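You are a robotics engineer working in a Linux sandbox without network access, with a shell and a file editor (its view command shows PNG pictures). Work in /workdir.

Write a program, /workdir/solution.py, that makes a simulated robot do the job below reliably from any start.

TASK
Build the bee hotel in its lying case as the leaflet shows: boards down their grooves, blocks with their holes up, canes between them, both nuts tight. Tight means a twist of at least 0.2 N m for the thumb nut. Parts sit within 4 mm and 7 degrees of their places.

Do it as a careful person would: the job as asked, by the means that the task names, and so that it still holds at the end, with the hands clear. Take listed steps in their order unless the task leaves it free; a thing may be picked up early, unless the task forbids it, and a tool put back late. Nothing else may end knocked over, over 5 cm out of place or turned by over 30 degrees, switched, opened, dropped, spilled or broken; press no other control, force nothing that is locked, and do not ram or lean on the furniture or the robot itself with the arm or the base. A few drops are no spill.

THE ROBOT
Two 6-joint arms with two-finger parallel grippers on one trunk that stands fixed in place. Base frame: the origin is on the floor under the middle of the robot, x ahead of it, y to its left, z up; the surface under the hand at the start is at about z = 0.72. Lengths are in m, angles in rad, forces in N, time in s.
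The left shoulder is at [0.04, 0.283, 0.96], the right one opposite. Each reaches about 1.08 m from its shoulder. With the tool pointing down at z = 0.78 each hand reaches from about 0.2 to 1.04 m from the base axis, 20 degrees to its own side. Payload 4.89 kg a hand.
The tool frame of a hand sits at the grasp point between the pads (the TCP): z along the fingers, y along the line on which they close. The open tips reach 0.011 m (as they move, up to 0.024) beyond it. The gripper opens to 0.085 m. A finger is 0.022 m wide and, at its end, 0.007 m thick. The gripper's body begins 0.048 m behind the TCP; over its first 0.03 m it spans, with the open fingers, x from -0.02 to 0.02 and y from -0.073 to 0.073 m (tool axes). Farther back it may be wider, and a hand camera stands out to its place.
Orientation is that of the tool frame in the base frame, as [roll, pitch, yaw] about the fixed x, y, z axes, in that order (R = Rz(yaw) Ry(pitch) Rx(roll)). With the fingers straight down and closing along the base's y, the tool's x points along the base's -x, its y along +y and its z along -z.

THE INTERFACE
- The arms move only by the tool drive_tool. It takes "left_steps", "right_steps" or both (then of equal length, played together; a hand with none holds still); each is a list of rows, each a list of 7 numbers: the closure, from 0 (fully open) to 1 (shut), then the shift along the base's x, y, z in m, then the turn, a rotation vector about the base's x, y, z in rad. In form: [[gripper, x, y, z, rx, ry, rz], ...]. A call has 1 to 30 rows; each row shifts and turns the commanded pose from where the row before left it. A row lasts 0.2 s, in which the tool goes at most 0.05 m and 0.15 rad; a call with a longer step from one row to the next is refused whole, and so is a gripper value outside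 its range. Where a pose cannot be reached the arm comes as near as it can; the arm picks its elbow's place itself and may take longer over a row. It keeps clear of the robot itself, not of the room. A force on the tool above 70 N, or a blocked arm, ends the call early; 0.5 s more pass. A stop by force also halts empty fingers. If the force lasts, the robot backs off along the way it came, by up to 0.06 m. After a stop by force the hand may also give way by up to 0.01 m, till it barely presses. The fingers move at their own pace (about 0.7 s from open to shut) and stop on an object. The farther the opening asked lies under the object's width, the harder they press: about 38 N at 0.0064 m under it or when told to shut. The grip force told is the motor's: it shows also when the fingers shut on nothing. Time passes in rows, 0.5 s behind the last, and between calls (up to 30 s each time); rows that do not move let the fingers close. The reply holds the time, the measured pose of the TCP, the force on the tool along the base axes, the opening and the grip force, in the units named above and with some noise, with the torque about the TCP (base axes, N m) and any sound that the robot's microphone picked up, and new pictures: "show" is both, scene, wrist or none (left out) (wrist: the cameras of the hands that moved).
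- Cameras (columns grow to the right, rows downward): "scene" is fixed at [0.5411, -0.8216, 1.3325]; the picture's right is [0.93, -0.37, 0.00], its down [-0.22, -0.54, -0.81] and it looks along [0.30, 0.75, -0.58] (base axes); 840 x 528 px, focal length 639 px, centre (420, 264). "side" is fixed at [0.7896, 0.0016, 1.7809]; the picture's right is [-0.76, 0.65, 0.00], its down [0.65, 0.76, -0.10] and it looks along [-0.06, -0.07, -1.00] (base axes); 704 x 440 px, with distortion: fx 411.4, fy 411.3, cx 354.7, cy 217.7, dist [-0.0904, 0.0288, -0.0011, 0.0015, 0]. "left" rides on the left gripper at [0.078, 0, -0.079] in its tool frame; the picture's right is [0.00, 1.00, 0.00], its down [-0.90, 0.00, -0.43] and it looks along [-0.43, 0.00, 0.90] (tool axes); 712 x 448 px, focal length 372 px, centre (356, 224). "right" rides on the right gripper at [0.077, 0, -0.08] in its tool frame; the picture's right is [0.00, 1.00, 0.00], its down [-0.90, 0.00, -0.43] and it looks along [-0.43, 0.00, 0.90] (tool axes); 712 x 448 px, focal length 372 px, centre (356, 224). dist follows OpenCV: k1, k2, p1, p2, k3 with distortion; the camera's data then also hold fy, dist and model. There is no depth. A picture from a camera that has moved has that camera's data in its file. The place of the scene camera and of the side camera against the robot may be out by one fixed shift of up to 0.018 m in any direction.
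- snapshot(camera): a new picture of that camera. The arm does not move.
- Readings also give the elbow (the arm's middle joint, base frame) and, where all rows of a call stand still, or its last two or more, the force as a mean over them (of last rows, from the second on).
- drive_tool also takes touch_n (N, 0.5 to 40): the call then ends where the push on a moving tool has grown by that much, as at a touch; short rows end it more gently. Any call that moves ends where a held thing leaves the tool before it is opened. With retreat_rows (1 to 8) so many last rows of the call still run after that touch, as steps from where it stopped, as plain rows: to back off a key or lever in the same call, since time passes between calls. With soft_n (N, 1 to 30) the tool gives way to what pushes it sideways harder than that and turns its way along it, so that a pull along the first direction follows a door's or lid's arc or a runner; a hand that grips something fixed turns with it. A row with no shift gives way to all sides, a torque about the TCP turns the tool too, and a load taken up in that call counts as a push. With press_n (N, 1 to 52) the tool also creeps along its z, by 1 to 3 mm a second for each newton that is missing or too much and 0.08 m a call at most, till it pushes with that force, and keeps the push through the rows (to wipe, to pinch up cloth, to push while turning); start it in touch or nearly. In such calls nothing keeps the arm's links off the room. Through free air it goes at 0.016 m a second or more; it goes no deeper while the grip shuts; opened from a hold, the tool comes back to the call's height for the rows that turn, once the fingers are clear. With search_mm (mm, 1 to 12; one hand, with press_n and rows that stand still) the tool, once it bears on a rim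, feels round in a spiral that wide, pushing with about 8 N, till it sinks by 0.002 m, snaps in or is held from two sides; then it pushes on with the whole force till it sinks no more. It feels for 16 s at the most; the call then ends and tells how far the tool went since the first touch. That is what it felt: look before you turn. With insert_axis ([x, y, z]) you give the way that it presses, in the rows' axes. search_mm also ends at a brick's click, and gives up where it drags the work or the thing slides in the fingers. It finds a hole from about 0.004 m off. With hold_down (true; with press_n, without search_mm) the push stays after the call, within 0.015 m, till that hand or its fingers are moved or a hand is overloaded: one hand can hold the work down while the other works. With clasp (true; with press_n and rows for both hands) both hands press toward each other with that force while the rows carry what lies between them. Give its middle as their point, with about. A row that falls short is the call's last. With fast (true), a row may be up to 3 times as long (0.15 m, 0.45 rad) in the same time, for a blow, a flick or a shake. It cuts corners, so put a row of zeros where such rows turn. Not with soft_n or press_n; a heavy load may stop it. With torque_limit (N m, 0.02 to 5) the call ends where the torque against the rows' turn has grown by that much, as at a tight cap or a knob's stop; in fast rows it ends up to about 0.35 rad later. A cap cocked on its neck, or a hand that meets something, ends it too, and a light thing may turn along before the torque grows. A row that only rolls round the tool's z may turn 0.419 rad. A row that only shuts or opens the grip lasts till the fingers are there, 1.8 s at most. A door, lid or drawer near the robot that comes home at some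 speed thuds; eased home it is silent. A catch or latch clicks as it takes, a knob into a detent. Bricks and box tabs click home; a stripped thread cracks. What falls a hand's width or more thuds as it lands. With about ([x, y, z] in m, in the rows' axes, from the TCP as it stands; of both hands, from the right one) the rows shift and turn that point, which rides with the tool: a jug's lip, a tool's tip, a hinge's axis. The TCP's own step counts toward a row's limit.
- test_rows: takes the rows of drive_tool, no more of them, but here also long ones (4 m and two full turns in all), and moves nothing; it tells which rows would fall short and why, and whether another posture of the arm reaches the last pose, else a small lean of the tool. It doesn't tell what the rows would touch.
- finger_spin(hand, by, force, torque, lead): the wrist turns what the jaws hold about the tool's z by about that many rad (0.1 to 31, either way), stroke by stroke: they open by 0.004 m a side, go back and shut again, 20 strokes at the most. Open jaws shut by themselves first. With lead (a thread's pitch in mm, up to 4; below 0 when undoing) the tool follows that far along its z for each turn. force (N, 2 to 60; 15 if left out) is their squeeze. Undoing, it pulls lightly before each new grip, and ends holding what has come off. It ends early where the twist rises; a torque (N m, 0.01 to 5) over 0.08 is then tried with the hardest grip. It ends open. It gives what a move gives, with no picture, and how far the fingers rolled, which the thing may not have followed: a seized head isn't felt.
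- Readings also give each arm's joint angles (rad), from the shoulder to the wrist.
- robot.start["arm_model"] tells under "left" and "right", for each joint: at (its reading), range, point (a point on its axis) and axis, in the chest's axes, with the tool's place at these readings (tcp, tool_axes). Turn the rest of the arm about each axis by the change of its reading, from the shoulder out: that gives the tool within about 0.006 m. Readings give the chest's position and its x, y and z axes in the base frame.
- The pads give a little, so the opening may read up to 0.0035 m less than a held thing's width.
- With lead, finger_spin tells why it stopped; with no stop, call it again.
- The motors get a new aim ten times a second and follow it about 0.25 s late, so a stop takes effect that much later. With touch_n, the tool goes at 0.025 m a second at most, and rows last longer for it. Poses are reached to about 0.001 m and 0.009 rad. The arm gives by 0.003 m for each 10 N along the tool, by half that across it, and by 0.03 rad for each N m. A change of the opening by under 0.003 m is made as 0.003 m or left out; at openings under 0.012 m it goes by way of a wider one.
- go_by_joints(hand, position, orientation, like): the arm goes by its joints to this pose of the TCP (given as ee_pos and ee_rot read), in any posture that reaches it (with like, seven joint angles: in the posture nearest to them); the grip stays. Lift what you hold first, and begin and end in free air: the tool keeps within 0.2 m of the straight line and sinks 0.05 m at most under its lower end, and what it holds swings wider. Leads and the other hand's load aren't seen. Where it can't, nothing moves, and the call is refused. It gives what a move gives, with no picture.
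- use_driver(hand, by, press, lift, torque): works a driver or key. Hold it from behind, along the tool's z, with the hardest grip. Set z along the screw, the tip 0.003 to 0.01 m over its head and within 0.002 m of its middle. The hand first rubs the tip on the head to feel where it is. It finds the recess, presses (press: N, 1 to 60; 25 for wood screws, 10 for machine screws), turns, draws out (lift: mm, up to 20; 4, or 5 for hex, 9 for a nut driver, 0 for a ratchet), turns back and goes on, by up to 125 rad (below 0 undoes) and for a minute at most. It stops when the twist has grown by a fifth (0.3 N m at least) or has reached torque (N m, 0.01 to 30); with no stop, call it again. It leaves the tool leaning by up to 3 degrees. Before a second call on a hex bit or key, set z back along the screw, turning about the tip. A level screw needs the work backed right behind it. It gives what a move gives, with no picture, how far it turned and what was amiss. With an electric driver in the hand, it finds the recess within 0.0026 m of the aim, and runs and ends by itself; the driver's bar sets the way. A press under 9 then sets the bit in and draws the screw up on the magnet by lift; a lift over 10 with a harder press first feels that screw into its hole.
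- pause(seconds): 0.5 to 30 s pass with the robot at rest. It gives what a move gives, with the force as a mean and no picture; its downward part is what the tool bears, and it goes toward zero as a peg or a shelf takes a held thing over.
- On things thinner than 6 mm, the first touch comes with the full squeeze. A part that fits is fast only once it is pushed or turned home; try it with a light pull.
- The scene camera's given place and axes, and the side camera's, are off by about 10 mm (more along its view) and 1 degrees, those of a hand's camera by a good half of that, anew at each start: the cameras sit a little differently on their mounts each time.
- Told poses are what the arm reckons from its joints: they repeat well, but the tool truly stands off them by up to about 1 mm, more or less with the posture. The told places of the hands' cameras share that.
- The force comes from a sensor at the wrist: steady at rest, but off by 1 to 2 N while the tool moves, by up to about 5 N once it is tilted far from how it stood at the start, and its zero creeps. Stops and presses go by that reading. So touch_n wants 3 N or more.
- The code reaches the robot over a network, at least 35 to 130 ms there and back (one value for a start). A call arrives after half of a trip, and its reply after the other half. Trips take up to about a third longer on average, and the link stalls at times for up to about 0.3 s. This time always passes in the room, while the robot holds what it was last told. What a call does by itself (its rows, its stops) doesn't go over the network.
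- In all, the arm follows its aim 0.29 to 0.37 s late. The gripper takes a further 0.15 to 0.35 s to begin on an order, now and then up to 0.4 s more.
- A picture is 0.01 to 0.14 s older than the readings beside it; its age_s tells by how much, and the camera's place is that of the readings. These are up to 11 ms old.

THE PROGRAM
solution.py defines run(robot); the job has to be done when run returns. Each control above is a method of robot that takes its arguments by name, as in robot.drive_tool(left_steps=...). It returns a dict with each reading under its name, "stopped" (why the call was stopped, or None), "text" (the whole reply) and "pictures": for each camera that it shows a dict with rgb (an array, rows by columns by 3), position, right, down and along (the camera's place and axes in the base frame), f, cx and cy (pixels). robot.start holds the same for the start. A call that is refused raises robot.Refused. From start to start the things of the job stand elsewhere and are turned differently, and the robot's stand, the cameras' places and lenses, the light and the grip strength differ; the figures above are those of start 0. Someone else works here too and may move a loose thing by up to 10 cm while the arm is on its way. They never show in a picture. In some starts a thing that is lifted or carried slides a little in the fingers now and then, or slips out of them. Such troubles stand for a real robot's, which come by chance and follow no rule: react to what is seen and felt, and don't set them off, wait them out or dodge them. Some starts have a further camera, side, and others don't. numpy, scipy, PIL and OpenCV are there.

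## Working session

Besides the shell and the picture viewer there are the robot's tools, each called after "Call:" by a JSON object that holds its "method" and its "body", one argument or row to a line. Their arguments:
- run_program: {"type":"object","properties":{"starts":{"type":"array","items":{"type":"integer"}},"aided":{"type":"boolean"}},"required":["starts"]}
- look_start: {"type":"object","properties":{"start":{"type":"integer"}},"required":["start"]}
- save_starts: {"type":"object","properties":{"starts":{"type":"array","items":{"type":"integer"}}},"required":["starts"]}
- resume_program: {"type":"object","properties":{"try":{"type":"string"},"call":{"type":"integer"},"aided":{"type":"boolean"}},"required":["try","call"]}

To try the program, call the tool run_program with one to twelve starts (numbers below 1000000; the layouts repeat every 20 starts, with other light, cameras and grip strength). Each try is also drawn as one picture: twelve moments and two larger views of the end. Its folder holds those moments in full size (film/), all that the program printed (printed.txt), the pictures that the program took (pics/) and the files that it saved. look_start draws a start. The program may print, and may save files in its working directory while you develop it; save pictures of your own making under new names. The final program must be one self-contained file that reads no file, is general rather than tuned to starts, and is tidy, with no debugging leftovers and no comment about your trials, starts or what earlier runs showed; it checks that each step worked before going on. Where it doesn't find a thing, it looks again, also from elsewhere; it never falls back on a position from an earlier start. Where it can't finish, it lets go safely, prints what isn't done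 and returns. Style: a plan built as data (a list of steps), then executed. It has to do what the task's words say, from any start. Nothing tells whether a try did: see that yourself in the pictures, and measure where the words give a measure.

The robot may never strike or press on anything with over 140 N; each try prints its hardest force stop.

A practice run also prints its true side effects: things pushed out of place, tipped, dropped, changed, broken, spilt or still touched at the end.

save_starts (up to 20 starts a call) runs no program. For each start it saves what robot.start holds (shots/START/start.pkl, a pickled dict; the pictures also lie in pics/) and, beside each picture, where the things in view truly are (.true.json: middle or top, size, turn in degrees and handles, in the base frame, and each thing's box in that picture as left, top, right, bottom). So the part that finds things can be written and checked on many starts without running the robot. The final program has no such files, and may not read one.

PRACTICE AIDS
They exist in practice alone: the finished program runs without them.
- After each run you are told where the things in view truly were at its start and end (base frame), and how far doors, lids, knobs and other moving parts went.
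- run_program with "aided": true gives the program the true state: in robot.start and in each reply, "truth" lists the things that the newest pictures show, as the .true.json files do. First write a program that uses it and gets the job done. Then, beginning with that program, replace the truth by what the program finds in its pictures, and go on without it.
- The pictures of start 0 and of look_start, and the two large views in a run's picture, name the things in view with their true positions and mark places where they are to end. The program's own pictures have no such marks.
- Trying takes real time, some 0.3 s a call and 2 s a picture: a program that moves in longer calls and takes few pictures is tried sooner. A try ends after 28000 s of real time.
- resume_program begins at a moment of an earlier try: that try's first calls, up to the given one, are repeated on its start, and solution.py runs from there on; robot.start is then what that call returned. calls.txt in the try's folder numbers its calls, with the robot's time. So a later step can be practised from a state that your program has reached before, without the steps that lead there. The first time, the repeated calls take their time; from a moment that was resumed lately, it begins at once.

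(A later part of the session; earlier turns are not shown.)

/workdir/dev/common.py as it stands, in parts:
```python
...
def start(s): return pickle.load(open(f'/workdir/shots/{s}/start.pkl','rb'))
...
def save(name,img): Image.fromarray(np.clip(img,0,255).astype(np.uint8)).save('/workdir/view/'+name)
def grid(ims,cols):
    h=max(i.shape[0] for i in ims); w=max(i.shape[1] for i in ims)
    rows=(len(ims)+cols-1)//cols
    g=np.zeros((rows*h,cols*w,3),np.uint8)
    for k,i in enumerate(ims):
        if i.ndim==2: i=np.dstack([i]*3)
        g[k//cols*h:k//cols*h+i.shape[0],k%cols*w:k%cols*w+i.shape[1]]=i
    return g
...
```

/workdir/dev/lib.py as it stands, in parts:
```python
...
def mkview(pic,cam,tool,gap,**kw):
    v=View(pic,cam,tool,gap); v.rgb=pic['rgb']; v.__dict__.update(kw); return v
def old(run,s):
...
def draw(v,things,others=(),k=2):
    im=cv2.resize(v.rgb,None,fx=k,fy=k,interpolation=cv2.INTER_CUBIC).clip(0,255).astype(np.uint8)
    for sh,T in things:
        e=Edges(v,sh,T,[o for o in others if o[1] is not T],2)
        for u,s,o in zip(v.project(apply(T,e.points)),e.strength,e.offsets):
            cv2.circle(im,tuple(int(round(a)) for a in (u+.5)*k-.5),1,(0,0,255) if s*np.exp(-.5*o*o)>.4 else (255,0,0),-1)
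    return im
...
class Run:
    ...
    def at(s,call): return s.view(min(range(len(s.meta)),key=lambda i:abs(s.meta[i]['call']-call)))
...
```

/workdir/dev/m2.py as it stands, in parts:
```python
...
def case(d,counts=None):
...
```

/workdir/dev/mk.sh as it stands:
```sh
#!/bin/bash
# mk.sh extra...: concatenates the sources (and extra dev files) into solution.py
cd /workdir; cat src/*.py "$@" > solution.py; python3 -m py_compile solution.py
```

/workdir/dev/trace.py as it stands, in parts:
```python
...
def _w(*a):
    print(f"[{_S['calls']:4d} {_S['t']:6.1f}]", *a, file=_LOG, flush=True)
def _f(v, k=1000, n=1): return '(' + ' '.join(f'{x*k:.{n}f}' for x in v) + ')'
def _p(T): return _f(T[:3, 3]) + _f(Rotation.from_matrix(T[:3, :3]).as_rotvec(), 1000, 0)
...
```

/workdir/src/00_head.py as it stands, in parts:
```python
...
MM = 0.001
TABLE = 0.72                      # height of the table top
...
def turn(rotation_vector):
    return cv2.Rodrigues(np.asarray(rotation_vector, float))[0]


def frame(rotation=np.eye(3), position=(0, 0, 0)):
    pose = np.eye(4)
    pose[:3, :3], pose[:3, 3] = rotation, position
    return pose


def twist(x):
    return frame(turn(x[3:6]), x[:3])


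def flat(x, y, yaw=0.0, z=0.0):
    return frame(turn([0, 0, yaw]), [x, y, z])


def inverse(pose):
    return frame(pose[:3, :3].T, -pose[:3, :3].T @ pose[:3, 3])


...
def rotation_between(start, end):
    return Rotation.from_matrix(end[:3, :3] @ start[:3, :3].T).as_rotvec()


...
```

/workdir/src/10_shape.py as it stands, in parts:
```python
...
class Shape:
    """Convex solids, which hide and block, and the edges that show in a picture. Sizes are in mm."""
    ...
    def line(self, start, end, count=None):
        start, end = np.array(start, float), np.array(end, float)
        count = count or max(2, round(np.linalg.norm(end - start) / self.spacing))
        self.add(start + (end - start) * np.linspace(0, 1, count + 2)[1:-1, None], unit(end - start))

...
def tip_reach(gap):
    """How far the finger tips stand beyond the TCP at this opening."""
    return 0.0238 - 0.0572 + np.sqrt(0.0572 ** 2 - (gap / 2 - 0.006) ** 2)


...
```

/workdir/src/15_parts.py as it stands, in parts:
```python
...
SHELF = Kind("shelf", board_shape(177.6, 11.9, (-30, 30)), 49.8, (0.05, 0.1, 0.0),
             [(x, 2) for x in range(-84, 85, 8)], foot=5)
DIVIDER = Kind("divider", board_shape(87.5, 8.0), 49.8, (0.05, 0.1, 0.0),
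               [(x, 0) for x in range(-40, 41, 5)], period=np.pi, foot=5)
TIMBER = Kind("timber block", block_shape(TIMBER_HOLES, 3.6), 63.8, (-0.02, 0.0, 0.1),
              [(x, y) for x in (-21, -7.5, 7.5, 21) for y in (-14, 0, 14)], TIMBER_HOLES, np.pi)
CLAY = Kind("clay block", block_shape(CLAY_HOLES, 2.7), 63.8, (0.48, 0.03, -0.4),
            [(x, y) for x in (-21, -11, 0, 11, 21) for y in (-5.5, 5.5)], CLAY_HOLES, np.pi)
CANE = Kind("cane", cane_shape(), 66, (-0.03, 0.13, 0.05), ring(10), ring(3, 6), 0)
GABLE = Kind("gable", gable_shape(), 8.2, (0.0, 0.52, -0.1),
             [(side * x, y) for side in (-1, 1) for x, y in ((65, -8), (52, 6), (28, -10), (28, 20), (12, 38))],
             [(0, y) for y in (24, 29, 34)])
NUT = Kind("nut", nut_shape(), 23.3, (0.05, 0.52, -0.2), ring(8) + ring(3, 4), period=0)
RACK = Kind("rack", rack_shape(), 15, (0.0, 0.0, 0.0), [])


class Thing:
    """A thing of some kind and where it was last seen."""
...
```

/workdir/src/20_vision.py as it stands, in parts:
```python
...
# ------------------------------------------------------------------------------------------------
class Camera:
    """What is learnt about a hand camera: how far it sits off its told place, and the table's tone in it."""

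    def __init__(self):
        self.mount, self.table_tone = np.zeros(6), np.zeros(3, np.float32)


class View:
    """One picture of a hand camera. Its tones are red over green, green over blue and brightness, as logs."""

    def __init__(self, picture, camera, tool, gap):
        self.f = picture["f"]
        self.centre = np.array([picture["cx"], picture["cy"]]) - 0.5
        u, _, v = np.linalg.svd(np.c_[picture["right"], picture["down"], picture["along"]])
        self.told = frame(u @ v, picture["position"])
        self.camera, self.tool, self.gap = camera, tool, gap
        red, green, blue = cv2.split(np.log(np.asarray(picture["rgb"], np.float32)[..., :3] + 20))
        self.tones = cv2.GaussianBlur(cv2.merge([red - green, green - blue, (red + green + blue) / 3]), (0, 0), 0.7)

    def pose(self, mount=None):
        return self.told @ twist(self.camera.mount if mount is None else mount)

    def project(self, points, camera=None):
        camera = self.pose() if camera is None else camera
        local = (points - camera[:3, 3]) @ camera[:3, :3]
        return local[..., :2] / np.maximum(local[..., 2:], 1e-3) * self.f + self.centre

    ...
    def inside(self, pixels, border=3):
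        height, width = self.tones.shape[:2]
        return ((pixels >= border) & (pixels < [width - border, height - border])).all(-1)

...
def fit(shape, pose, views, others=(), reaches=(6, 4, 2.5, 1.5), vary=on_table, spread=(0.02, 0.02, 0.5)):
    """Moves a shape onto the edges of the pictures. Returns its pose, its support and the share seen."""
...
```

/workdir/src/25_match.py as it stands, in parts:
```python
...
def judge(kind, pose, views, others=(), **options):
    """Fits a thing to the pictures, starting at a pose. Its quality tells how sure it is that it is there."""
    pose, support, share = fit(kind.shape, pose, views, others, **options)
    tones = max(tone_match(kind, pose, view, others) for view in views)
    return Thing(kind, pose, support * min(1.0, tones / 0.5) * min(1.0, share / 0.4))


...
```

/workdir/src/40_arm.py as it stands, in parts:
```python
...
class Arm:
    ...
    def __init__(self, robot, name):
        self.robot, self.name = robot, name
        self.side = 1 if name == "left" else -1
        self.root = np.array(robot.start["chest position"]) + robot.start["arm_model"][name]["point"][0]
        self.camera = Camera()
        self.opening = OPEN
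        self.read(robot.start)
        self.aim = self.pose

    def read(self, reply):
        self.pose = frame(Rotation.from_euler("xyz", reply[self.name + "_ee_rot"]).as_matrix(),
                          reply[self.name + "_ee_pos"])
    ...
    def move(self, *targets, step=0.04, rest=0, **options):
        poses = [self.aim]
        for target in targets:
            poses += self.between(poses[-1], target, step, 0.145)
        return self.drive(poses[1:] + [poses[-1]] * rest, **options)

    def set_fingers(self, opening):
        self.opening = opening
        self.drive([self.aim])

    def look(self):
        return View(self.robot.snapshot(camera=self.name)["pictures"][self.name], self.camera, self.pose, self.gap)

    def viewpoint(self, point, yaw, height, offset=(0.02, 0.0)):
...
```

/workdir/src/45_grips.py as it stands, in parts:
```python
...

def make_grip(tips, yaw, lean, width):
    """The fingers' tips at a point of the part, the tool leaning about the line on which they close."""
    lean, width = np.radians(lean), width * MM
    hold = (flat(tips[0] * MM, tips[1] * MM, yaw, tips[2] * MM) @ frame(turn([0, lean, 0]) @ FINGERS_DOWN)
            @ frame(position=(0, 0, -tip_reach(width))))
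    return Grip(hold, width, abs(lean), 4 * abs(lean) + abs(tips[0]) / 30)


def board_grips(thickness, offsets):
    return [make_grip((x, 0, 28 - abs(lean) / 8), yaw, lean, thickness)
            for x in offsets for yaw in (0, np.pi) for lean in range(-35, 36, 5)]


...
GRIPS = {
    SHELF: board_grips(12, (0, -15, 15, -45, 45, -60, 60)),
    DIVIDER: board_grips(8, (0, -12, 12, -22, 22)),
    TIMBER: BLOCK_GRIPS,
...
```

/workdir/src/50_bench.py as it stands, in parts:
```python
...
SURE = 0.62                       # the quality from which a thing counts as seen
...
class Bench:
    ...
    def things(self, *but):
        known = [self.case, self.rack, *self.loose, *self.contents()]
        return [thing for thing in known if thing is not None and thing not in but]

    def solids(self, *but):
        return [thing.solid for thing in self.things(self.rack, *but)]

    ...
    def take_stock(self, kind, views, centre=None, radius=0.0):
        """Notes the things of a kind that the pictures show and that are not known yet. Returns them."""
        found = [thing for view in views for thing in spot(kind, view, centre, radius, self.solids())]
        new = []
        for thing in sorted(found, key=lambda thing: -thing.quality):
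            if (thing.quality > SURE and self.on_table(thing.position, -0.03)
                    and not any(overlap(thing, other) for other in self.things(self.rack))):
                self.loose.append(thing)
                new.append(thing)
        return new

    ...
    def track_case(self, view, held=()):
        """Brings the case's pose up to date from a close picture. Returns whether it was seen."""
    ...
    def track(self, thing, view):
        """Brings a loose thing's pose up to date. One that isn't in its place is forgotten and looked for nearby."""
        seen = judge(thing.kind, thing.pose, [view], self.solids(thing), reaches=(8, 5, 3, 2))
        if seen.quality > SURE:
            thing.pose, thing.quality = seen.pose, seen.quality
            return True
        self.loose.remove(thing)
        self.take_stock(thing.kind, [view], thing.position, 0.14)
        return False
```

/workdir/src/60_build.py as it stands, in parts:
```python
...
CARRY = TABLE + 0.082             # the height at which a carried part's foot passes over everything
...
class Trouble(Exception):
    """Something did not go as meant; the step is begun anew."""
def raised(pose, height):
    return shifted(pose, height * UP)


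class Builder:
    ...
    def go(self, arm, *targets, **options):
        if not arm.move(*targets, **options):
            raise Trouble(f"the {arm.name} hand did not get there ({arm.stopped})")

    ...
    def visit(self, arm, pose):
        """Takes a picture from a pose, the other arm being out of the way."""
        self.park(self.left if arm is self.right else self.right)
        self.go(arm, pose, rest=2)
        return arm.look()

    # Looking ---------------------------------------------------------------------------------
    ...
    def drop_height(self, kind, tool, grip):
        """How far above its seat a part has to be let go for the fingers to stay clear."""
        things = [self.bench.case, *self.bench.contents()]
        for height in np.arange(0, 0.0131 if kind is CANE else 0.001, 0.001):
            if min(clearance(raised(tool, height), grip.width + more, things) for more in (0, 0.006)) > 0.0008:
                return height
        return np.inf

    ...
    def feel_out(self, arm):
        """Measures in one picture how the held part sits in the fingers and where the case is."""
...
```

View /workdir/view/a.png

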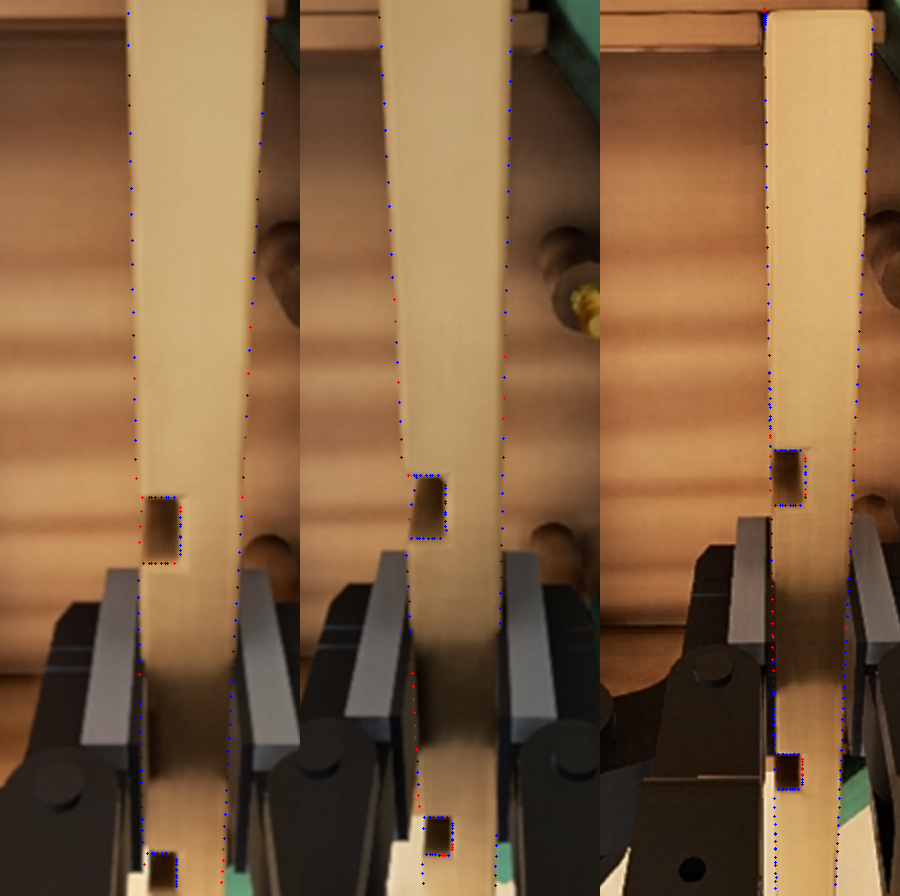

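```bash
cd /workdir && python3 - <<'E'
p='src/45_grips.py'; s=open(p).read()
s=s.replace('''def make_grip(tips, yaw, lean, width):''','''def make_grip(tips, yaw, lean, width, cost=0.0):''').replace("4 * abs(lean) + abs(tips[0]) / 30)","4 * abs(lean) + cost)")
s=s.replace('''    return [make_grip((x, 0, 28 - abs(lean) / 8), yaw, lean, thickness)
            for x in offsets for yaw in (0, np.pi) for lean in range(-35, 36, 5)]''','''    """Grips at some offsets toward the camera's side, the first being that from which it sees the board best."""
    return [make_grip((-x * np.cos(yaw), 0, 28 - abs(lean) / 8), yaw, lean, thickness, abs(x - offsets[0]) / 30)
            for x in offsets for yaw in (0, np.pi) for lean in range(-35, 36, 5)]''')
s=s.replace("board_grips(12, (0, -15, 15, -45, 45, -60, 60))","board_grips(12, (20, 45, 60, 0, -20, -45))").replace("board_grips(8, (0, -12, 12, -22, 22))","board_grips(8, (-6, -16, 6, 18))")
open(p,'w').write(s)
p='src/25_match.py'; s=open(p).read()
open(p,'w').write(s)
p='src/50_bench.py'; s=open(p).read()
s=s.replace('''        seen = judge(thing.kind, thing.pose, [view], self.solids(thing), reaches=(8, 5, 3, 2))
        if seen.quality > SURE:
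            thing.pose, thing.quality = seen.pose, seen.quality
''','''        pose, support, share = fit(thing.kind.shape, thing.pose, [view], self.solids(thing), (8, 5, 3, 2))
        if support > SURE - 0.07 and share > 0.2:
            thing.pose, thing.quality = pose, support
''')
s=s.replace('''        """Notes the things of a kind that the pictures show and that are not known yet. Returns them."""
''','''        """Notes the things of a kind that the pictures show and that are not known yet. Returns them."""
        missing = COUNTS[kind] - sum(thing.kind is kind for thing in self.things())
''').replace("if (thing.quality > SURE and self","if (len(new) < missing and thing.quality > SURE and self")
open(p,'w').write(s)
p='src/15_parts.py'; s=open(p).read()
s=s.replace('''(0.0, 0.0, 0.0), [])
''','''(0.0, 0.0, 0.0), [])
COUNTS = {CLAY: 2, TIMBER: 2, CANE: 6, GABLE: 1, NUT: 2, SHELF: 1, DIVIDER: 2}
''')
open(p,'w').write(s)
E
cat > dev/x2.py <<'E'

def _insert(self, step, choice):
    arm, seat0, bench = choice.arm, choice.place, self.bench
    off = np.eye(4)
    def goal(height): return bench.case.pose @ raised(seat0 @ off, height) @ inverse(self.in_hand)
    self.go(arm, goal(CARRY - TABLE - seat0[2, 3]), rest=2); self.feel_out(arm)
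    rim = step.rim * MM - seat0[2, 3]
    trials = {'shelf': [(2,0,0),(4,0,0),(-6,0,0),(0,1.2,0),(0,-2,0),(0,3.5,0),(0,0,15),(0,0,-30)], 'left divider': [(1.2,0,0),(-2.5,0,0),(0,1.2,0),(0,-2.5,0),(0,0,40)],
              'lower timber block': [(1.5,0,0),(-3,0,0),(0,0,50)], 'upper clay block': [(1.5,0,0),(0,2,0)]}.get(step.label, [])
    for dx, dy, da in trials + [(0,0,0)] * 3:
        off = flat(dx * MM, dy * MM, da * MM)
        self.go(arm, goal(rim + 0.02), step=0.01); self.go(arm, goal(rim + 0.012), step=0.003, rest=2); self.feel_out(arm)
        corr = np.zeros(6)
        def fixed(h): g = goal(h); return frame(turn(corr[3:]) @ g[:3, :3], g[:3, 3] + corr[:3])
        for h in (.008, .004):
            self.go(arm, fixed(rim + h), step=0.002, rest=2)
            g = goal(rim + h); corr += 0.8 * np.r_[g[:3, 3] - arm.pose[:3, 3], rotation_between(arm.pose, g)]
        drop = self.drop_height(step.kind, goal(0), choice.grip)
        _w('TRIAL', step.label, dx, dy, da)
        arm.move(fixed(rim - 0.002), step=0.002, rest=2, touch_n=10)
        ok = arm.move(fixed(rim - 0.012), step=0.002, rest=2, touch_n=10)
        ok = ok and arm.move(fixed(drop + 0.004), step=0.004, rest=2, touch_n=10)
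        _w('RESULT', step.label, (dx, dy, da), ok, _p(inverse(bench.case.pose) @ arm.pose @ self.in_hand), _f(arm.force, 1))
        if ok and (dx, dy, da) == (0, 0, 0): break
    if step.kind is NUT: return
    arm.move(fixed(drop - 0.002 * (drop == 0)), step=0.0015, touch_n=4)
    arm.set_fingers(choice.grip.width + 0.006)
    self.held = None
    bench.built[step.label] = Thing(step.kind, seat0)
    self.go(arm, goal(CARRY - TABLE - seat0[2, 3]), step=0.015); arm.look()
Builder.insert = _insert
E
dev/mk.sh dev/x2.py dev/trace.py
```

```text
(no output)
```

Call:
{"method": "run_program", "body": {
  "starts": [3,10]
}}

```text
start 3: the program ran to its end; ended at 157 s after 75 calls; force stops 0; side effects: bh shelf is still touched; picture: runs/009_start3/film.png
truly, at the start (base frame, m): hotel case middle [0.688, -0.105, 0.754], turned -88.0 degrees; grooved shelf middle [0.815, 0.148, 0.75], turned -90.0 degrees; divider middle [0.768, 0.208, 0.75], turned -90.0 degrees; divider middle [0.767, 0.088, 0.75], turned -90.0 degrees; timber block middle [0.769, -0.274, 0.752], turned -37.0 degrees; timber block middle [0.828, -0.393, 0.752], turned -134.0 degrees; clay block middle [0.844, -0.224, 0.752], turned -102.0 degrees; clay block middle [0.848, -0.303, 0.752], turned 103.0 degrees; bamboo cane middle [0.634, 0.077, 0.753], turned -63.0 degrees; bamboo cane middle [0.722, 0.087, 0.753], turned -96.0 degrees; bamboo cane middle [0.582, 0.118, 0.753], turned -78.0 degrees; bamboo cane middle [0.706, 0.133, 0.753], turned -76.0 degrees; bamboo cane middle [0.671, 0.242, 0.753], turned -105.0 degrees; bamboo cane middle [0.717, 0.178, 0.753], turned -86.0 degrees; yellow gable middle [0.606, -0.328, 0.733], turned -81.0 degrees; thumb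 nut middle [0.815, 0.322, 0.732], turned -109.0 degrees
truly, at the end (base frame, m): hotel case middle [0.689, -0.108, 0.754], turned -88.0 degrees; grooved shelf middle [0.684, -0.105, 0.795], turned -89.0 degrees; divider middle [0.768, 0.208, 0.75], turned -90.0 degrees; divider middle [0.767, 0.088, 0.75], turned -90.0 degrees; timber block middle [0.769, -0.274, 0.752], turned -37.0 degrees; timber block middle [0.828, -0.393, 0.752], turned -134.0 degrees; clay block middle [0.844, -0.224, 0.752], turned -102.0 degrees; clay block middle [0.848, -0.303, 0.752], turned 103.0 degrees; bamboo cane middle [0.634, 0.077, 0.753], turned -63.0 degrees; bamboo cane middle [0.722, 0.087, 0.753], turned -96.0 degrees; bamboo cane middle [0.582, 0.118, 0.753], turned -78.0 degrees; bamboo cane middle [0.706, 0.133, 0.753], turned -76.0 degrees; bamboo cane middle [0.671, 0.242, 0.753], turned -105.0 degrees; bamboo cane middle [0.717, 0.178, 0.753], turned -86.0 degrees; yellow gable middle [0.606, -0.328, 0.733], turned -81.0 degrees; thumb nut middle [0.815, 0.322, 0.732], turned -109.0 degrees
solution.py:906: RuntimeWarning: invalid value encountered in multiply
  return shifted(pose, height * UP)
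y", line 1148, in _insert
    ok = ok and arm.move(fixed(drop + 0.004), step=0.004, rest=2, touch_n=10)
                ~~~~~~~~^^^^^^^^^^^^^^^^^^^^^^^^^^^^^^^^^^^^^^^^^^^^^^^^^^^^^
  File "solution.py", line 660, in move
    poses += self.between(poses[-1], target, step, 0.145)
             ~~~~~~~~~~~~^^^^^^^^^^^^^^^^^^^^^^^^^^^^^^^^
  File "solution.py", line 631, in between
    count = int(np.ceil(max(np.linalg.norm(end[:3, 3] - start[:3, 3]) / step,
                            (abs(spin) + np.linalg.norm(lean1 - lean0)) / turn_step, 1e-3)))
ValueError: cannot convert float NaN to integer

troubles None

start 10: the program ran to its end; ended at 148 s after 71 calls; force stops 0; side effects: bh shelf is still touched; picture: runs/009_start10/film.png
truly, at the start (base frame, m): hotel case middle [0.718, -0.067, 0.754], turned -87.0 degrees; grooved shelf middle [0.897, 0.203, 0.75], turned -91.0 degrees; divider middle [0.85, 0.264, 0.75], turned -91.0 degrees; divider middle [0.848, 0.144, 0.75], turned -91.0 degrees; timber block middle [0.815, -0.256, 0.752], turned -73.0 degrees; timber block middle [0.817, -0.334, 0.752], turned -84.0 degrees; clay block middle [0.888, -0.255, 0.752], turned -91.0 degrees; clay block middle [0.875, -0.366, 0.752], turned -94.0 degrees; bamboo cane middle [0.687, 0.093, 0.753], turned -4.0 degrees; bamboo cane middle [0.878, 0.042, 0.753], turned -81.0 degrees; bamboo cane middle [0.633, 0.167, 0.753], turned -114.0 degrees; bamboo cane middle [0.768, 0.124, 0.753], turned -90.0 degrees; bamboo cane middle [0.725, 0.236, 0.753], turned -99.0 degrees; bamboo cane middle [0.781, 0.254, 0.753], turned -59.0 degrees; yellow gable middle [0.653, -0.318, 0.733], turned 29.0 degrees; thumb nut middle [0.853, 0.38, 0.732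], turned 51.0 degrees
truly, at the end (base frame, m): hotel case middle [0.718, -0.073, 0.754], turned -87.0 degrees; grooved shelf middle [0.715, -0.063, 0.82], turned -87.0 degrees; divider middle [0.853, 0.264, 0.75], turned -91.0 degrees; divider middle [0.851, 0.144, 0.75], turned -91.0 degrees; timber block middle [0.815, -0.256, 0.752], turned -73.0 degrees; timber block middle [0.817, -0.334, 0.752], turned -84.0 degrees; clay block middle [0.888, -0.255, 0.752], turned -91.0 degrees; clay block middle [0.875, -0.366, 0.752], turned -94.0 degrees; bamboo cane middle [0.687, 0.093, 0.753], turned -4.0 degrees; bamboo cane middle [0.878, 0.042, 0.753], turned -81.0 degrees; bamboo cane middle [0.633, 0.167, 0.753], turned -114.0 degrees; bamboo cane middle [0.768, 0.124, 0.753], turned -90.0 degrees; bamboo cane middle [0.725, 0.236, 0.753], turned -99.0 degrees; bamboo cane middle [0.781, 0.254, 0.753], turned -59.0 degrees; yellow gable middle [0.653, -0.318, 0.733], turned 29.0 degrees; thumb nut middle [0.853, 0.38, 0.732], turned 51.0 degrees
Not done: shelf - the case is not to be seen
troubles ['71:the case is not to be seen']
```

```bash
cd /workdir/runs; for s in 3 10; do sed -n '/feel_out/,$p' 009_start$s/log.txt | grep -v "look\|Trace\|File\|~~" | sed -E 's/stopped in row.*/STOP/; s/\{.touch_n.: ([0-9]+)\}/T\1/; s/ M \([^)]*\)//; s/g[0-9.]+\/[0-9]+//; s/\] +l n[0-9]+ +(T[0-9]+ )?\([^)]*\)/] \1/' | cut -c1-200 | head -26; done
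```

```text
[  52  119.5] feel_out hand q0.65 (-18.9 0.8 50.1)(-0 -4 0) case q0.91 (600.2 -106.8 720.2)(0 -0 -1545) part (-0.2 83.7 81.6)(-2 -2 -4) cpu 0.1
[  53  120.6]  err (-1.4 -0.5 -0.6) (-2 1 -4) F (-0.1 0.6 0.2)  part (2.6 83.4 77.4)(-2 -2 -4) 
[  54  122.3]  err (-1.6 -0.4 -0.6) (-2 1 -4) F (-1.1 -0.3 0.1)  part (2.5 83.2 69.4)(-2 -2 -4) 
[  55  122.3] feel_out hand q0.66 (-19.9 0.3 49.6)(-1 -21 1) case q0.90 (599.9 -106.7 720.3)(0 -0 -1545) part (3.6 83.1 69.8)(-1 -19 -4) cpu 0.1
[  56  124.3]  err (-1.2 -0.7 -1.0) (-6 -1 -4) F (-0.6 -0.1 0.5)  part (2.9 83.8 65.1)(1 -6 -4) 
[  57  125.8]  err (-1.1 -0.5 -1.1) (-1 2 1) F (0.3 0.3 -0.2)  part (1.8 84.8 61.6)(-3 3 5) 
[  57  125.8] TRIAL shelf 2 0 0
[  58  127.5] T10  err (-1.4 -0.1 -0.5) (-5 2 -4) F (-0.6 -0.3 -0.3)  part (1.8 84.6 56.7)(-0 -4 -4) 
[  59  129.8] T10  err (-1.3 -0.2 -0.9) (-5 2 -4) F (-0.3 0.0 -0.7)  part (1.9 84.7 46.2)(-0 -4 -4) 
[  60  132.8] T10  err (-1.4 0.1 -1.7) (-5 2 -4) F (-0.6 0.0 0.0)  part (1.6 84.6 11.5)(-0 -4 -4) 
[  60  132.8] RESULT shelf (2, 0, 0) True (1.6 84.6 11.5)(-0 -4 -4) (-0.6 0.0 0.0)
[  61  134.9]  err (-1.2 -0.4 -1.2) (-4 -0 -4) F (-0.4 -1.0 -0.6)  part (4.5 83.7 76.8)(-0 -4 -4) 
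[  62  136.6]  err (-1.3 -0.7 -0.8) (-4 -0 -4) F (-0.9 0.2 -0.1)  part (4.8 83.6 69.2)(-0 -4 -4) 
[  63  136.6] feel_out hand q0.69 (-19.9 0.3 49.1)(-1 -25 2) case q0.92 (599.4 -107.8 720.5)(0 -0 -1548) part (3.4 84.1 69.6)(0 -7 -3) cpu 0.1
[  64  138.5]  err (-1.3 -0.4 -1.3) (1 5 -2) F (-0.3 0.6 0.2)  part (4.3 83.4 64.7)(-5 2 -2) 
[  65  140.0]  err (-1.4 -0.3 -1.5) (-0 -3 -4) F (-0.2 0.0 -0.4)  part (4.0 84.9 61.6)(7 -1 -3) 
[  65  140.0] TRIAL shelf 4 0 0
[  66  141.7] T10  err (-1.0 -0.1 -0.5) (-9 3 2) F (-0.7 2.3 3.1)  part (4.2 85.3 57.0)(-5 -8 5) 
[  67  144.0] T10  err (-0.5 0.2 0.4) (-8 1 2) F (-1.4 3.1 3.7)  part (3.9 85.9 47.9)(-3 -8 5) 
[  68  145.9] T10  err (-1.2 -0.2 19.0) (-7 1 2) F (-0.4 0.1 0.2)  part (4.3 85.1 32.5)(-3 -7 5) STOP
[  68  145.9] RESULT shelf (4, 0, 0) False (4.3 85.1 32.5)(-3 -7 5) (-0.4 0.1 0.2)
[  69  147.7]  err (-1.2 -0.5 0.2) (1 6 -4) F (0.0 -0.1 -0.8)  part (-5.6 83.5 78.1)(-6 2 -4) 
[  70  149.4]  err (-1.4 -0.4 0.3) (0 4 -4) F (-1.1 -0.3 0.3)  part (-5.7 83.4 70.2)(-4 1 -4) 
[  71  149.4] feel_out hand q0.31 (-20.4 0.3 48.5)(-1 -54 4) case q0.89 (600.1 -112.0 720.2)(0 -0 -1546) part (-9.2 82.8 71.1)(-4 -29 -7) cpu 0.1
[  72  151.5]  err (-0.8 -1.0 0.2) (-4 -4 3) F (-0.6 0.8 -0.5)  part (-4.8 84.4 66.3)(4 -4 3) 
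[  73  153.2]  err (-0.6 -1.3 0.5) (1 -4 5) F (-0.4 0.7 0.7)  part (-5.8 85.0 62.2)(0 5 3) 
[  52  117.9] feel_out hand q0.66 (-19.8 1.0 53.1)(0 32 -1) case q0.90 (629.7 -72.2 720.3)(-0 0 -1517) part (-1.3 85.8 80.2)(-5 32 -1) cpu 0.1
[  53  119.0]  err (1.2 0.7 -0.6) (4 -3 -2) F (-0.4 0.0 -0.4)  part (1.2 86.4 77.4)(4 4 -2) 
[  54  120.7]  err (0.8 0.9 -0.7) (4 -3 -2) F (0.2 0.0 -0.6)  part (0.9 86.0 69.3)(4 4 -2) 
[  55  120.7] feel_out hand q0.72 (-20.0 0.7 53.5)(0 30 -3) case q0.88 (629.6 -72.0 720.0)(-0 1 -1518) part (1.3 85.8 69.1)(4 2 0) cpu 0.1
[  56  122.4]  err (0.7 0.4 -0.3) (2 -3 0) F (0.2 0.0 -0.3)  part (1.5 85.9 65.6)(4 2 0) 
[  57  123.9]  err (0.7 0.1 -1.0) (-1 1 -0) F (-0.6 -0.2 -0.5)  part (2.3 84.9 61.3)(-4 -3 -0) 
[  57  123.9] TRIAL shelf 2 0 0
[  58  125.6] T10  err (0.5 -0.1 -0.8) (-3 4 -0) F (-0.1 0.0 -0.8)  part (2.4 84.6 56.1)(-4 -3 -0) 
[  59  127.9] T10  err (0.8 0.2 -0.5) (-2 4 -0) F (-0.1 -0.1 -0.3)  part (2.1 84.9 46.4)(-4 -2 -0) 
[  60  130.8] T10  err (0.6 0.3 -0.7) (-2 4 -0) F (-0.1 -0.1 -0.6)  part (2.0 84.8 12.2)(-4 -2 -0) 
[  60  130.8] RESULT shelf (2, 0, 0) True (2.0 84.8 12.2)(-4 -2 -0) (-0.1 -0.1 -0.6)
[  61  132.9]  err (0.6 0.5 -0.8) (-3 3 -0) F (-0.3 0.1 -0.8)  part (3.7 85.4 77.2)(-4 -3 -0) 
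[  62  134.5]  err (0.8 0.5 -1.2) (-2 4 -0) F (-0.4 0.3 -0.6)  part (3.6 85.7 68.8)(-4 -2 -0) 
[  63  134.5] feel_out hand q0.72 (-19.7 0.7 53.4)(1 31 -3) case q0.89 (629.7 -73.0 719.9)(-0 1 -1518) part (2.4 85.5 69.0)(-4 -1 0) cpu 0.1
[  64  136.4]  err (1.1 0.7 -1.1) (-1 4 0) F (-0.3 0.2 -0.2)  part (3.4 85.9 65.0)(-4 -1 0) 
[  65  137.9]  err (1.3 0.6 -1.1) (3 -0 1) F (0.1 0.1 -0.5)  part (3.8 85.6 61.7)(3 3 1) 
[  65  137.9] TRIAL shelf 4 0 0
[  66  139.5] T10  err (1.2 0.7 -0.2) (-5 -3 0) F (-0.9 2.3 2.9)  part (4.2 85.1 57.0)(3 -7 -0) 
[  67  141.8] T10  err (1.2 0.3 -0.4) (-5 -3 0) F (-0.5 1.7 2.2)  part (4.6 85.1 46.8)(3 -7 -0) 
[  68  143.8] T10  err (1.0 0.5 18.2) (-7 -3 0) F (-0.4 0.1 1.5)  part (4.5 84.9 31.4)(3 -9 -0) STOP
[  68  143.8] RESULT shelf (4, 0, 0) False (4.5 84.9 31.4)(3 -9 -0) (-0.4 0.1 1.5)
[  69  145.6]  err (1.0 0.6 0.4) (-2 2 -1) F (-0.3 -0.3 -0.6)  part (-6.4 85.9 78.5)(-2 -2 -1) 
[  70  147.5]  err (1.0 0.3 0.1) (-2 2 -1) F (0.0 -0.3 -0.5)  part (-6.1 85.9 70.2)(-2 -2 -1) 
[  71  147.5] TROUBLE feel_out the case is not to be seen
```

```bash
cd /workdir/dev; grep -B3 -A4 "look left" ../runs/009_start10/log.txt | sed -n '/  43 /,/  50 /p' | cut -c1-150 | uniq; cat > t5.py <<'E'
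from lib import *
ims=[]
for n,c in (('009_start3',47),('009_start3',63),('009_start3',71),('009_start10',47),('009_start10',63),('009_start10',71)):
    r=Run(n); v=r.at(c); m=v.m
    T=v.tool@m['held'][1] if m['held'] else [p for n,p in m['loose'] if n=='shelf'][0]
    ims.append(draw(v,[(SHELF.shape,T)],k=2)[:,580:820])
save('a.png',grid(ims,6))
E
python3 t5.py
```

```text
[  43  107.2]   l n12  (898.3 224.3 853.3) err (0.4 1.0 -0.5) (-0 -2 0) F (-0.4 -0.6 -0.3) M (0.07 -0.06 0.00) g41.6/0  
[  44  107.2]   look left
[  44  107.2] track shelf True q0.84 (898.2 203.0 725.0)(-0 -0 -1589) cpu 0.0
[  45  108.6]   l n3  (899.5 223.6 804.8) err (0.9 0.6 0.0) (-0 -2 -1) F (-0.1 -0.2 -0.4) M (0.02 -0.01 0.00) g27.6/0  
[  46  110.9]   l n8 {'touch_n': 5} (899.9 223.8 776.9) err (1.3 0.8 0.1) (-0 -2 -1) F (-0.1 -0.3 0.1) M (0.03 -0.02 0.01) g27.6/0  
[  47  110.9]   look left
[  47  110.9] track shelf True q0.79 (898.4 202.8 725.0)(-0 -0 -1587) cpu 0.0
[  48  112.5]   l n1  (899.8 223.8 776.8) err (1.2 0.8 0.0) (-0 -2 -1) F (-0.1 -0.3 0.0) M (0.02 -0.01 0.01) g12.0/29  
[  49  114.0]   l n4  (899.7 223.5 801.2) err (1.1 0.5 -0.6) (2 -2 -1) F (-0.3 -0.4 -0.8) M (0.06 -0.03 -0.02) g12.0/30 part (-260.0 284.0 29.3)(2 2 -
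[  50  115.0]   l n2  (899.8 223.6 853.7) err (1.2 0.6 -0.1) (2 -2 -1) F (-0.5 -0.3 -0.7) M (0.05 -0.08 -0.02) g12.0/30 part (-260.1 284.1 81.8)(2 2 -
```

View /workdir/view/a.png

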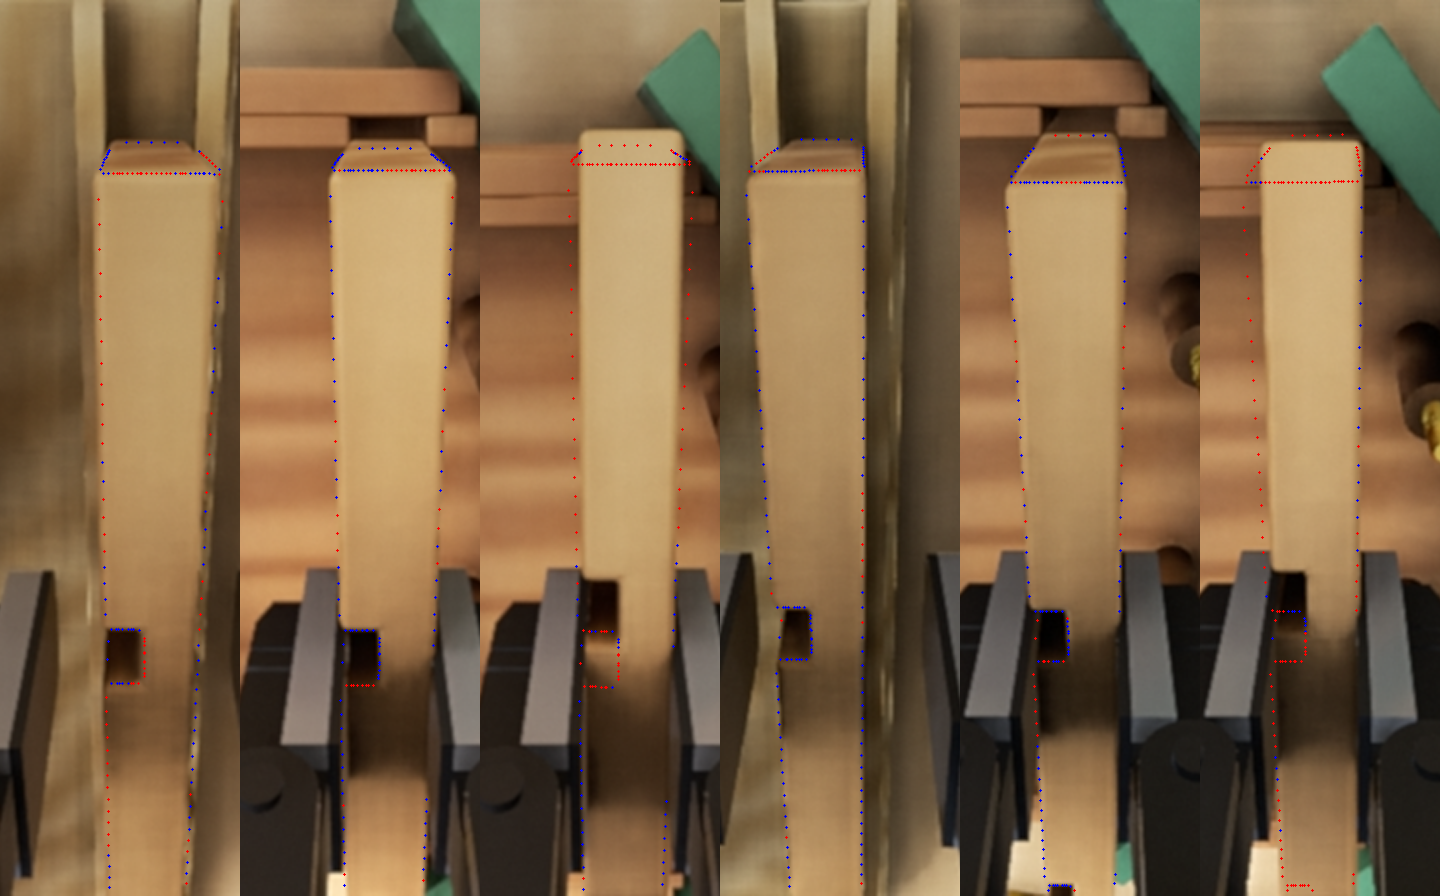

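```bash
cd /workdir/dev; cat > t6.py <<'E'
from lib import *
def pads(gap,side):
    S=Shape(1.0); h=gap/2/MM; t=tip_reach(gap)/MM
    S.line((11,side*(h+6.5),t-4),(11,side*(h+6.5),t-34)); S.line((11,side*(h+.3),t-4),(11,side*(h+.3),t-34)); S.line((11,side*(h+1),t),(11,side*(h+6),t),10); S.line((11,side*(h+1),t-37.5),(11,side*(h+6),t-37.5),10)
    return S
for n,cs in (('009_start3',(44,47,52,55,63)),('009_start10',(44,47,52,55,63)),('008_start12',(44,47,52,55,60))):
    r=Run(n)
    for c in cs:
        v=r.at(c); v.sees=lambda p,t:v.inside(v.project(p)); o=[]
        for side in (-1,1):
            T,s,_=fit(pads(v.gap,side),v.tool,[v],(),(4,2,1.5),lambda p,x:p@twist([0,x[0],x[1],0,0,0]),(.002,.002)); o.append([*(inverse(v.tool)@T)[1:3,3]*1e3,s])
        o=np.array(o); print(n,c,round(v.gap*1e3,1),'centre y %.2f  half-gap err %.2f  z %.2f %.2f'%(o[:,0].mean(),(o[1,0]-o[0,0])/2,*o[:,1]),o[:,2].round(2))
E
python3 t6.py
```

```text
009_start3 44 42.4 centre y 0.23  half-gap err 0.54  z 0.35 0.37 [0.56 0.62]
009_start3 47 28.4 centre y 0.20  half-gap err 0.11  z 0.19 0.17 [0.5  0.55]
009_start3 52 12.0 centre y 0.73  half-gap err 0.29  z 0.47 0.50 [0.58 0.67]
009_start3 55 12.0 centre y 0.25  half-gap err 0.31  z 0.40 0.46 [0.52 0.6 ]
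009_start3 63 12.0 centre y 0.27  half-gap err 0.31  z 0.17 0.30 [0.61 0.62]
009_start10 44 41.6 centre y 0.37  half-gap err 0.35  z -0.71 -0.51 [0.67 0.67]
009_start10 47 27.6 centre y 0.38  half-gap err 0.36  z -0.62 -0.48 [0.56 0.65]
009_start10 52 12.0 centre y 0.68  half-gap err 0.22  z -0.73 -0.61 [0.48 0.69]
009_start10 55 12.0 centre y 0.35  half-gap err 0.22  z -0.49 -0.34 [0.48 0.67]
009_start10 63 12.0 centre y 0.32  half-gap err 0.23  z -0.33 -0.19 [0.47 0.69]
008_start12 44 41.6 centre y -0.14  half-gap err 0.03  z 1.07 1.24 [0.73 0.67]
008_start12 47 27.6 centre y 0.12  half-gap err 0.13  z 1.08 1.08 [0.63 0.64]
008_start12 52 12.0 centre y -0.19  half-gap err -0.02  z -0.67 -0.88 [0.69 0.61]
008_start12 55 12.0 centre y 0.03  half-gap err -0.08  z 1.01 1.04 [0.73 0.66]
008_start12 60 12.0 centre y 0.14  half-gap err -0.13  z 0.75 0.77 [0.73 0.63]
```

```bash
cd /workdir && python3 - <<'E'
p='src/40_arm.py'; s=open(p).read()
s=s.replace('''        self.aim = self.pose

    def read''','''        self.aim = self.pose
        self.camera.to_tool = inverse(told_pose(robot.start["pictures"][name])) @ self.pose

    def read''')
s=s.replace('''        return View(self.robot.snapshot(camera=self.name)["pictures"][self.name], self.camera, self.pose, self.gap)
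''','''        view = View(self.robot.snapshot(camera=self.name)["pictures"][self.name], self.camera, self.gap)
        self.pose = view.tool
        return view
''')
open(p,'w').write(s)
p='src/20_vision.py'; s=open(p).read()
s=s.replace('''        u, _, v = np.linalg.svd(np.c_[picture["right"], picture["down"], picture["along"]])
        self.told = frame(u @ v, picture["position"])
        self.camera, self.tool, self.gap = camera, tool, gap
''','''        self.told = told_pose(picture)
        self.camera, self.tool, self.gap = camera, self.told @ camera.to_tool, gap
''').replace("picture, camera, tool, gap):","picture, camera, gap):")
s=s.replace('''class Camera:''','''def told_pose(picture):
    u, _, v = np.linalg.svd(np.c_[picture["right"], picture["down"], picture["along"]])
    return frame(u @ v, picture["position"])


class Camera:''').replace("self.mount, self.table_tone = np.zeros(6), np.zeros(3, np.float32)","self.mount, self.table_tone, self.to_tool = np.zeros(6), np.zeros(3, np.float32), np.eye(4)")
open(p,'w').write(s)
p='dev/lib.py'; s=open(p).read()
s=s.replace("v=View(pic,cam,tool,gap);","v=View(pic,cam,gap); v.tool=tool;")
open(p,'w').write(s)
p='src/60_build.py'; s=open(p).read()
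s=s.replace("rest=2)\n        return arm.look()","rest=3)\n        return arm.look()")
open(p,'w').write(s)
E
cat > dev/x2.py <<'E'

def _feel(self, arm):
    view, part = arm.look(), self.held
    part.pose = view.tool @ self.in_hand
    if not self.bench.track_case(view, [part]): raise Trouble("the case is not to be seen")
Builder.feel_out = _feel
def _insert(self, step, choice):
    arm, seat0, bench = choice.arm, choice.place, self.bench
    off = np.eye(4)
    def goal(height): return bench.case.pose @ raised(seat0 @ off, height) @ inverse(self.in_hand)
    self.go(arm, goal(CARRY - TABLE - seat0[2, 3]), rest=3); self.feel_out(arm)
    rim = step.rim * MM - seat0[2, 3]
    Y = [(0,y,0) for y in (.5,-.5,1,-1,1.6,-1.6)]
    trials = {'shelf': Y + [(2.5,0,0),(-2.5,0,0)], 'left divider': Y + [(1,0,0),(-1,0,0),(2,0,0),(-2,0,0)],
              'lower timber block': [(1,0,0),(-1,0,0),(2,0,0),(-2,0,0)], 'upper clay block': [(0,1.5,0),(0,-1.5,0)]}.get(step.label, [])
    corr = np.zeros(6)
    def fixed(h): g = goal(h); return frame(turn(corr[3:]) @ g[:3, :3], g[:3, 3] + corr[:3])
    def trim(h, gain):
        g = goal(h); corr[:] += gain * np.r_[g[:3, 3] - arm.pose[:3, 3], .5 * rotation_between(arm.pose, g)]
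    self.go(arm, fixed(rim + 0.012), step=0.004, rest=2); trim(rim + .012, 1)
    for dx, dy, da in trials + [(0,0,0)] * 3:
        off = flat(dx * MM, dy * MM, da * MM)
        self.go(arm, fixed(rim + 0.013), step=0.006); self.go(arm, fixed(rim + 0.007), step=0.002, rest=2); trim(rim + .007, .6); self.feel_out(arm)
        self.go(arm, fixed(rim + .002), step=0.002, rest=3); F0, M0 = arm.force, arm.torque; P = _p(inverse(seat0) @ inverse(bench.case.pose) @ arm.pose @ self.in_hand)
        arm.move(fixed(rim - 0.0035), step=0.002, rest=3)
        ok = arm.force[2] - F0[2] < 1.5
        _w('RESULT', step.label, (dx, dy, da), ok, P, _p(inverse(seat0) @ inverse(bench.case.pose) @ arm.pose @ self.in_hand), _f(arm.force - F0, 1), _f(arm.torque - M0, 1, 2), 'case', _f(bench.case.position))
        if ok and (dx, dy, da) == (0, 0, 0): break
    else: raise Trouble('no')
    drop = self.drop_height(step.kind, bench.case.pose @ seat0 @ choice.grip.hold, choice.grip)
    ok = arm.move(fixed(drop + 0.004), step=0.004, rest=2, touch_n=10)
    arm.move(fixed(drop - 0.002 * (drop == 0)), step=0.0015, touch_n=4)
    _w('RESULT down', ok, drop, _p(inverse(seat0) @ inverse(bench.case.pose) @ arm.pose @ self.in_hand))
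    arm.set_fingers(choice.grip.width + 0.006)
    self.held = None
    bench.built[step.label] = Thing(step.kind, seat0)
    self.go(arm, goal(CARRY - TABLE - seat0[2, 3]), step=0.015, rest=2); arm.look()
Builder.insert = _insert
E
dev/mk.sh dev/x2.py dev/trace.py
```

```text
(no output)
```

Call:
{"method": "run_program", "body": {
  "starts": [3,10]
}}

```text
start 3: the program ran to its end; ended at 730 s after 453 calls; force stops 0; side effects: bh gable is still touched; picture: runs/010_start3/film.png
truly, at the start (base frame, m): hotel case middle [0.688, -0.105, 0.754], turned -88.0 degrees; grooved shelf middle [0.815, 0.148, 0.75], turned -90.0 degrees; divider middle [0.768, 0.208, 0.75], turned -90.0 degrees; divider middle [0.767, 0.088, 0.75], turned -90.0 degrees; timber block middle [0.769, -0.274, 0.752], turned -37.0 degrees; timber block middle [0.828, -0.393, 0.752], turned -134.0 degrees; clay block middle [0.844, -0.224, 0.752], turned -102.0 degrees; clay block middle [0.848, -0.303, 0.752], turned 103.0 degrees; bamboo cane middle [0.634, 0.077, 0.753], turned -63.0 degrees; bamboo cane middle [0.722, 0.087, 0.753], turned -96.0 degrees; bamboo cane middle [0.582, 0.118, 0.753], turned -78.0 degrees; bamboo cane middle [0.706, 0.133, 0.753], turned -76.0 degrees; bamboo cane middle [0.671, 0.242, 0.753], turned -105.0 degrees; bamboo cane middle [0.717, 0.178, 0.753], turned -86.0 degrees; yellow gable middle [0.606, -0.328, 0.733], turned -81.0 degrees; thumb nut middle [0.815, 0.322, 0.732], turned -109.0 degrees
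truly, at the end (base frame, m): hotel case middle [0.697, -0.064, 0.754], turned -91.0 degrees; grooved shelf middle [0.693, -0.063, 0.753], turned -91.0 degrees; divider middle [0.648, -0.033, 0.753], turned -180.0 degrees; divider middle [0.646, -0.094, 0.753], turned -180.0 degrees; timber block middle [0.628, -0.004, 0.76], turned -90.0 degrees; timber block middle [0.666, -0.124, 0.76], turned -91.0 degrees; clay block middle [0.668, -0.004, 0.76], turned -90.0 degrees; clay block middle [0.627, -0.124, 0.76], turned 89.0 degrees; bamboo cane middle [0.655, -0.064, 0.8], turned -52.0 degrees; bamboo cane middle [0.644, -0.059, 0.762], turned -127.0 degrees; bamboo cane middle [0.673, -0.075, 0.762], turned -146.0 degrees; bamboo cane middle [0.62, -0.077, 0.761], turned -105.0 degrees; bamboo cane middle [0.62, -0.051, 0.761], turned -169.0 degrees; bamboo cane middle [0.673, -0.049, 0.761], turned 170.0 degrees; yellow gable middle [0.735, -0.101, 0.814], turned -88.0 degrees; thumb nut middle [0.815, 0.322, 0.732], turned -109.0 degrees
Not done: gable - the case is not to be seen
troubles ['453:the case is not to be seen']

start 10: the program ran to its end; ended at 302 s after 176 calls; force stops 0; side effects: none; picture: runs/010_start10/film.png
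truly, at the start (base frame, m): hotel case middle [0.718, -0.067, 0.754], turned -87.0 degrees; grooved shelf middle [0.897, 0.203, 0.75], turned -91.0 degrees; divider middle [0.85, 0.264, 0.75], turned -91.0 degrees; divider middle [0.848, 0.144, 0.75], turned -91.0 degrees; timber block middle [0.815, -0.256, 0.752], turned -73.0 degrees; timber block middle [0.817, -0.334, 0.752], turned -84.0 degrees; clay block middle [0.888, -0.255, 0.752], turned -91.0 degrees; clay block middle [0.875, -0.366, 0.752], turned -94.0 degrees; bamboo cane middle [0.687, 0.093, 0.753], turned -4.0 degrees; bamboo cane middle [0.878, 0.042, 0.753], turned -81.0 degrees; bamboo cane middle [0.633, 0.167, 0.753], turned -114.0 degrees; bamboo cane middle [0.768, 0.124, 0.753], turned -90.0 degrees; bamboo cane middle [0.725, 0.236, 0.753], turned -99.0 degrees; bamboo cane middle [0.781, 0.254, 0.753], turned -59.0 degrees; yellow gable middle [0.653, -0.318, 0.733], turned 29.0 degrees; thumb nut middle [0.853, 0.38, 0.732], turned 51.0 degrees
truly, at the end (base frame, m): hotel case middle [0.718, -0.067, 0.754], turned -87.0 degrees; grooved shelf middle [0.714, -0.068, 0.753], turned -87.0 degrees; divider middle [0.668, -0.04, 0.753], turned 3.0 degrees; divider middle [0.849, 0.144, 0.75], turned -91.0 degrees; timber block middle [0.815, -0.256, 0.752], turned -73.0 degrees; timber block middle [0.817, -0.334, 0.752], turned -84.0 degrees; clay block middle [0.888, -0.255, 0.752], turned -91.0 degrees; clay block middle [0.875, -0.366, 0.752], turned -94.0 degrees; bamboo cane middle [0.687, 0.093, 0.753], turned -4.0 degrees; bamboo cane middle [0.878, 0.042, 0.753], turned -81.0 degrees; bamboo cane middle [0.633, 0.167, 0.753], turned -114.0 degrees; bamboo cane middle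 [0.768, 0.124, 0.753], turned -90.0 degrees; bamboo cane middle [0.725, 0.236, 0.753], turned -99.0 degrees; bamboo cane middle [0.781, 0.254, 0.753], turned -59.0 degrees; yellow gable middle [0.653, -0.318, 0.733], turned 29.0 degrees; thumb nut middle [0.853, 0.38, 0.732], turned 51.0 degrees
Not done: right divider - the divider is not where it was
troubles ['176:the divider is not where it was']
```

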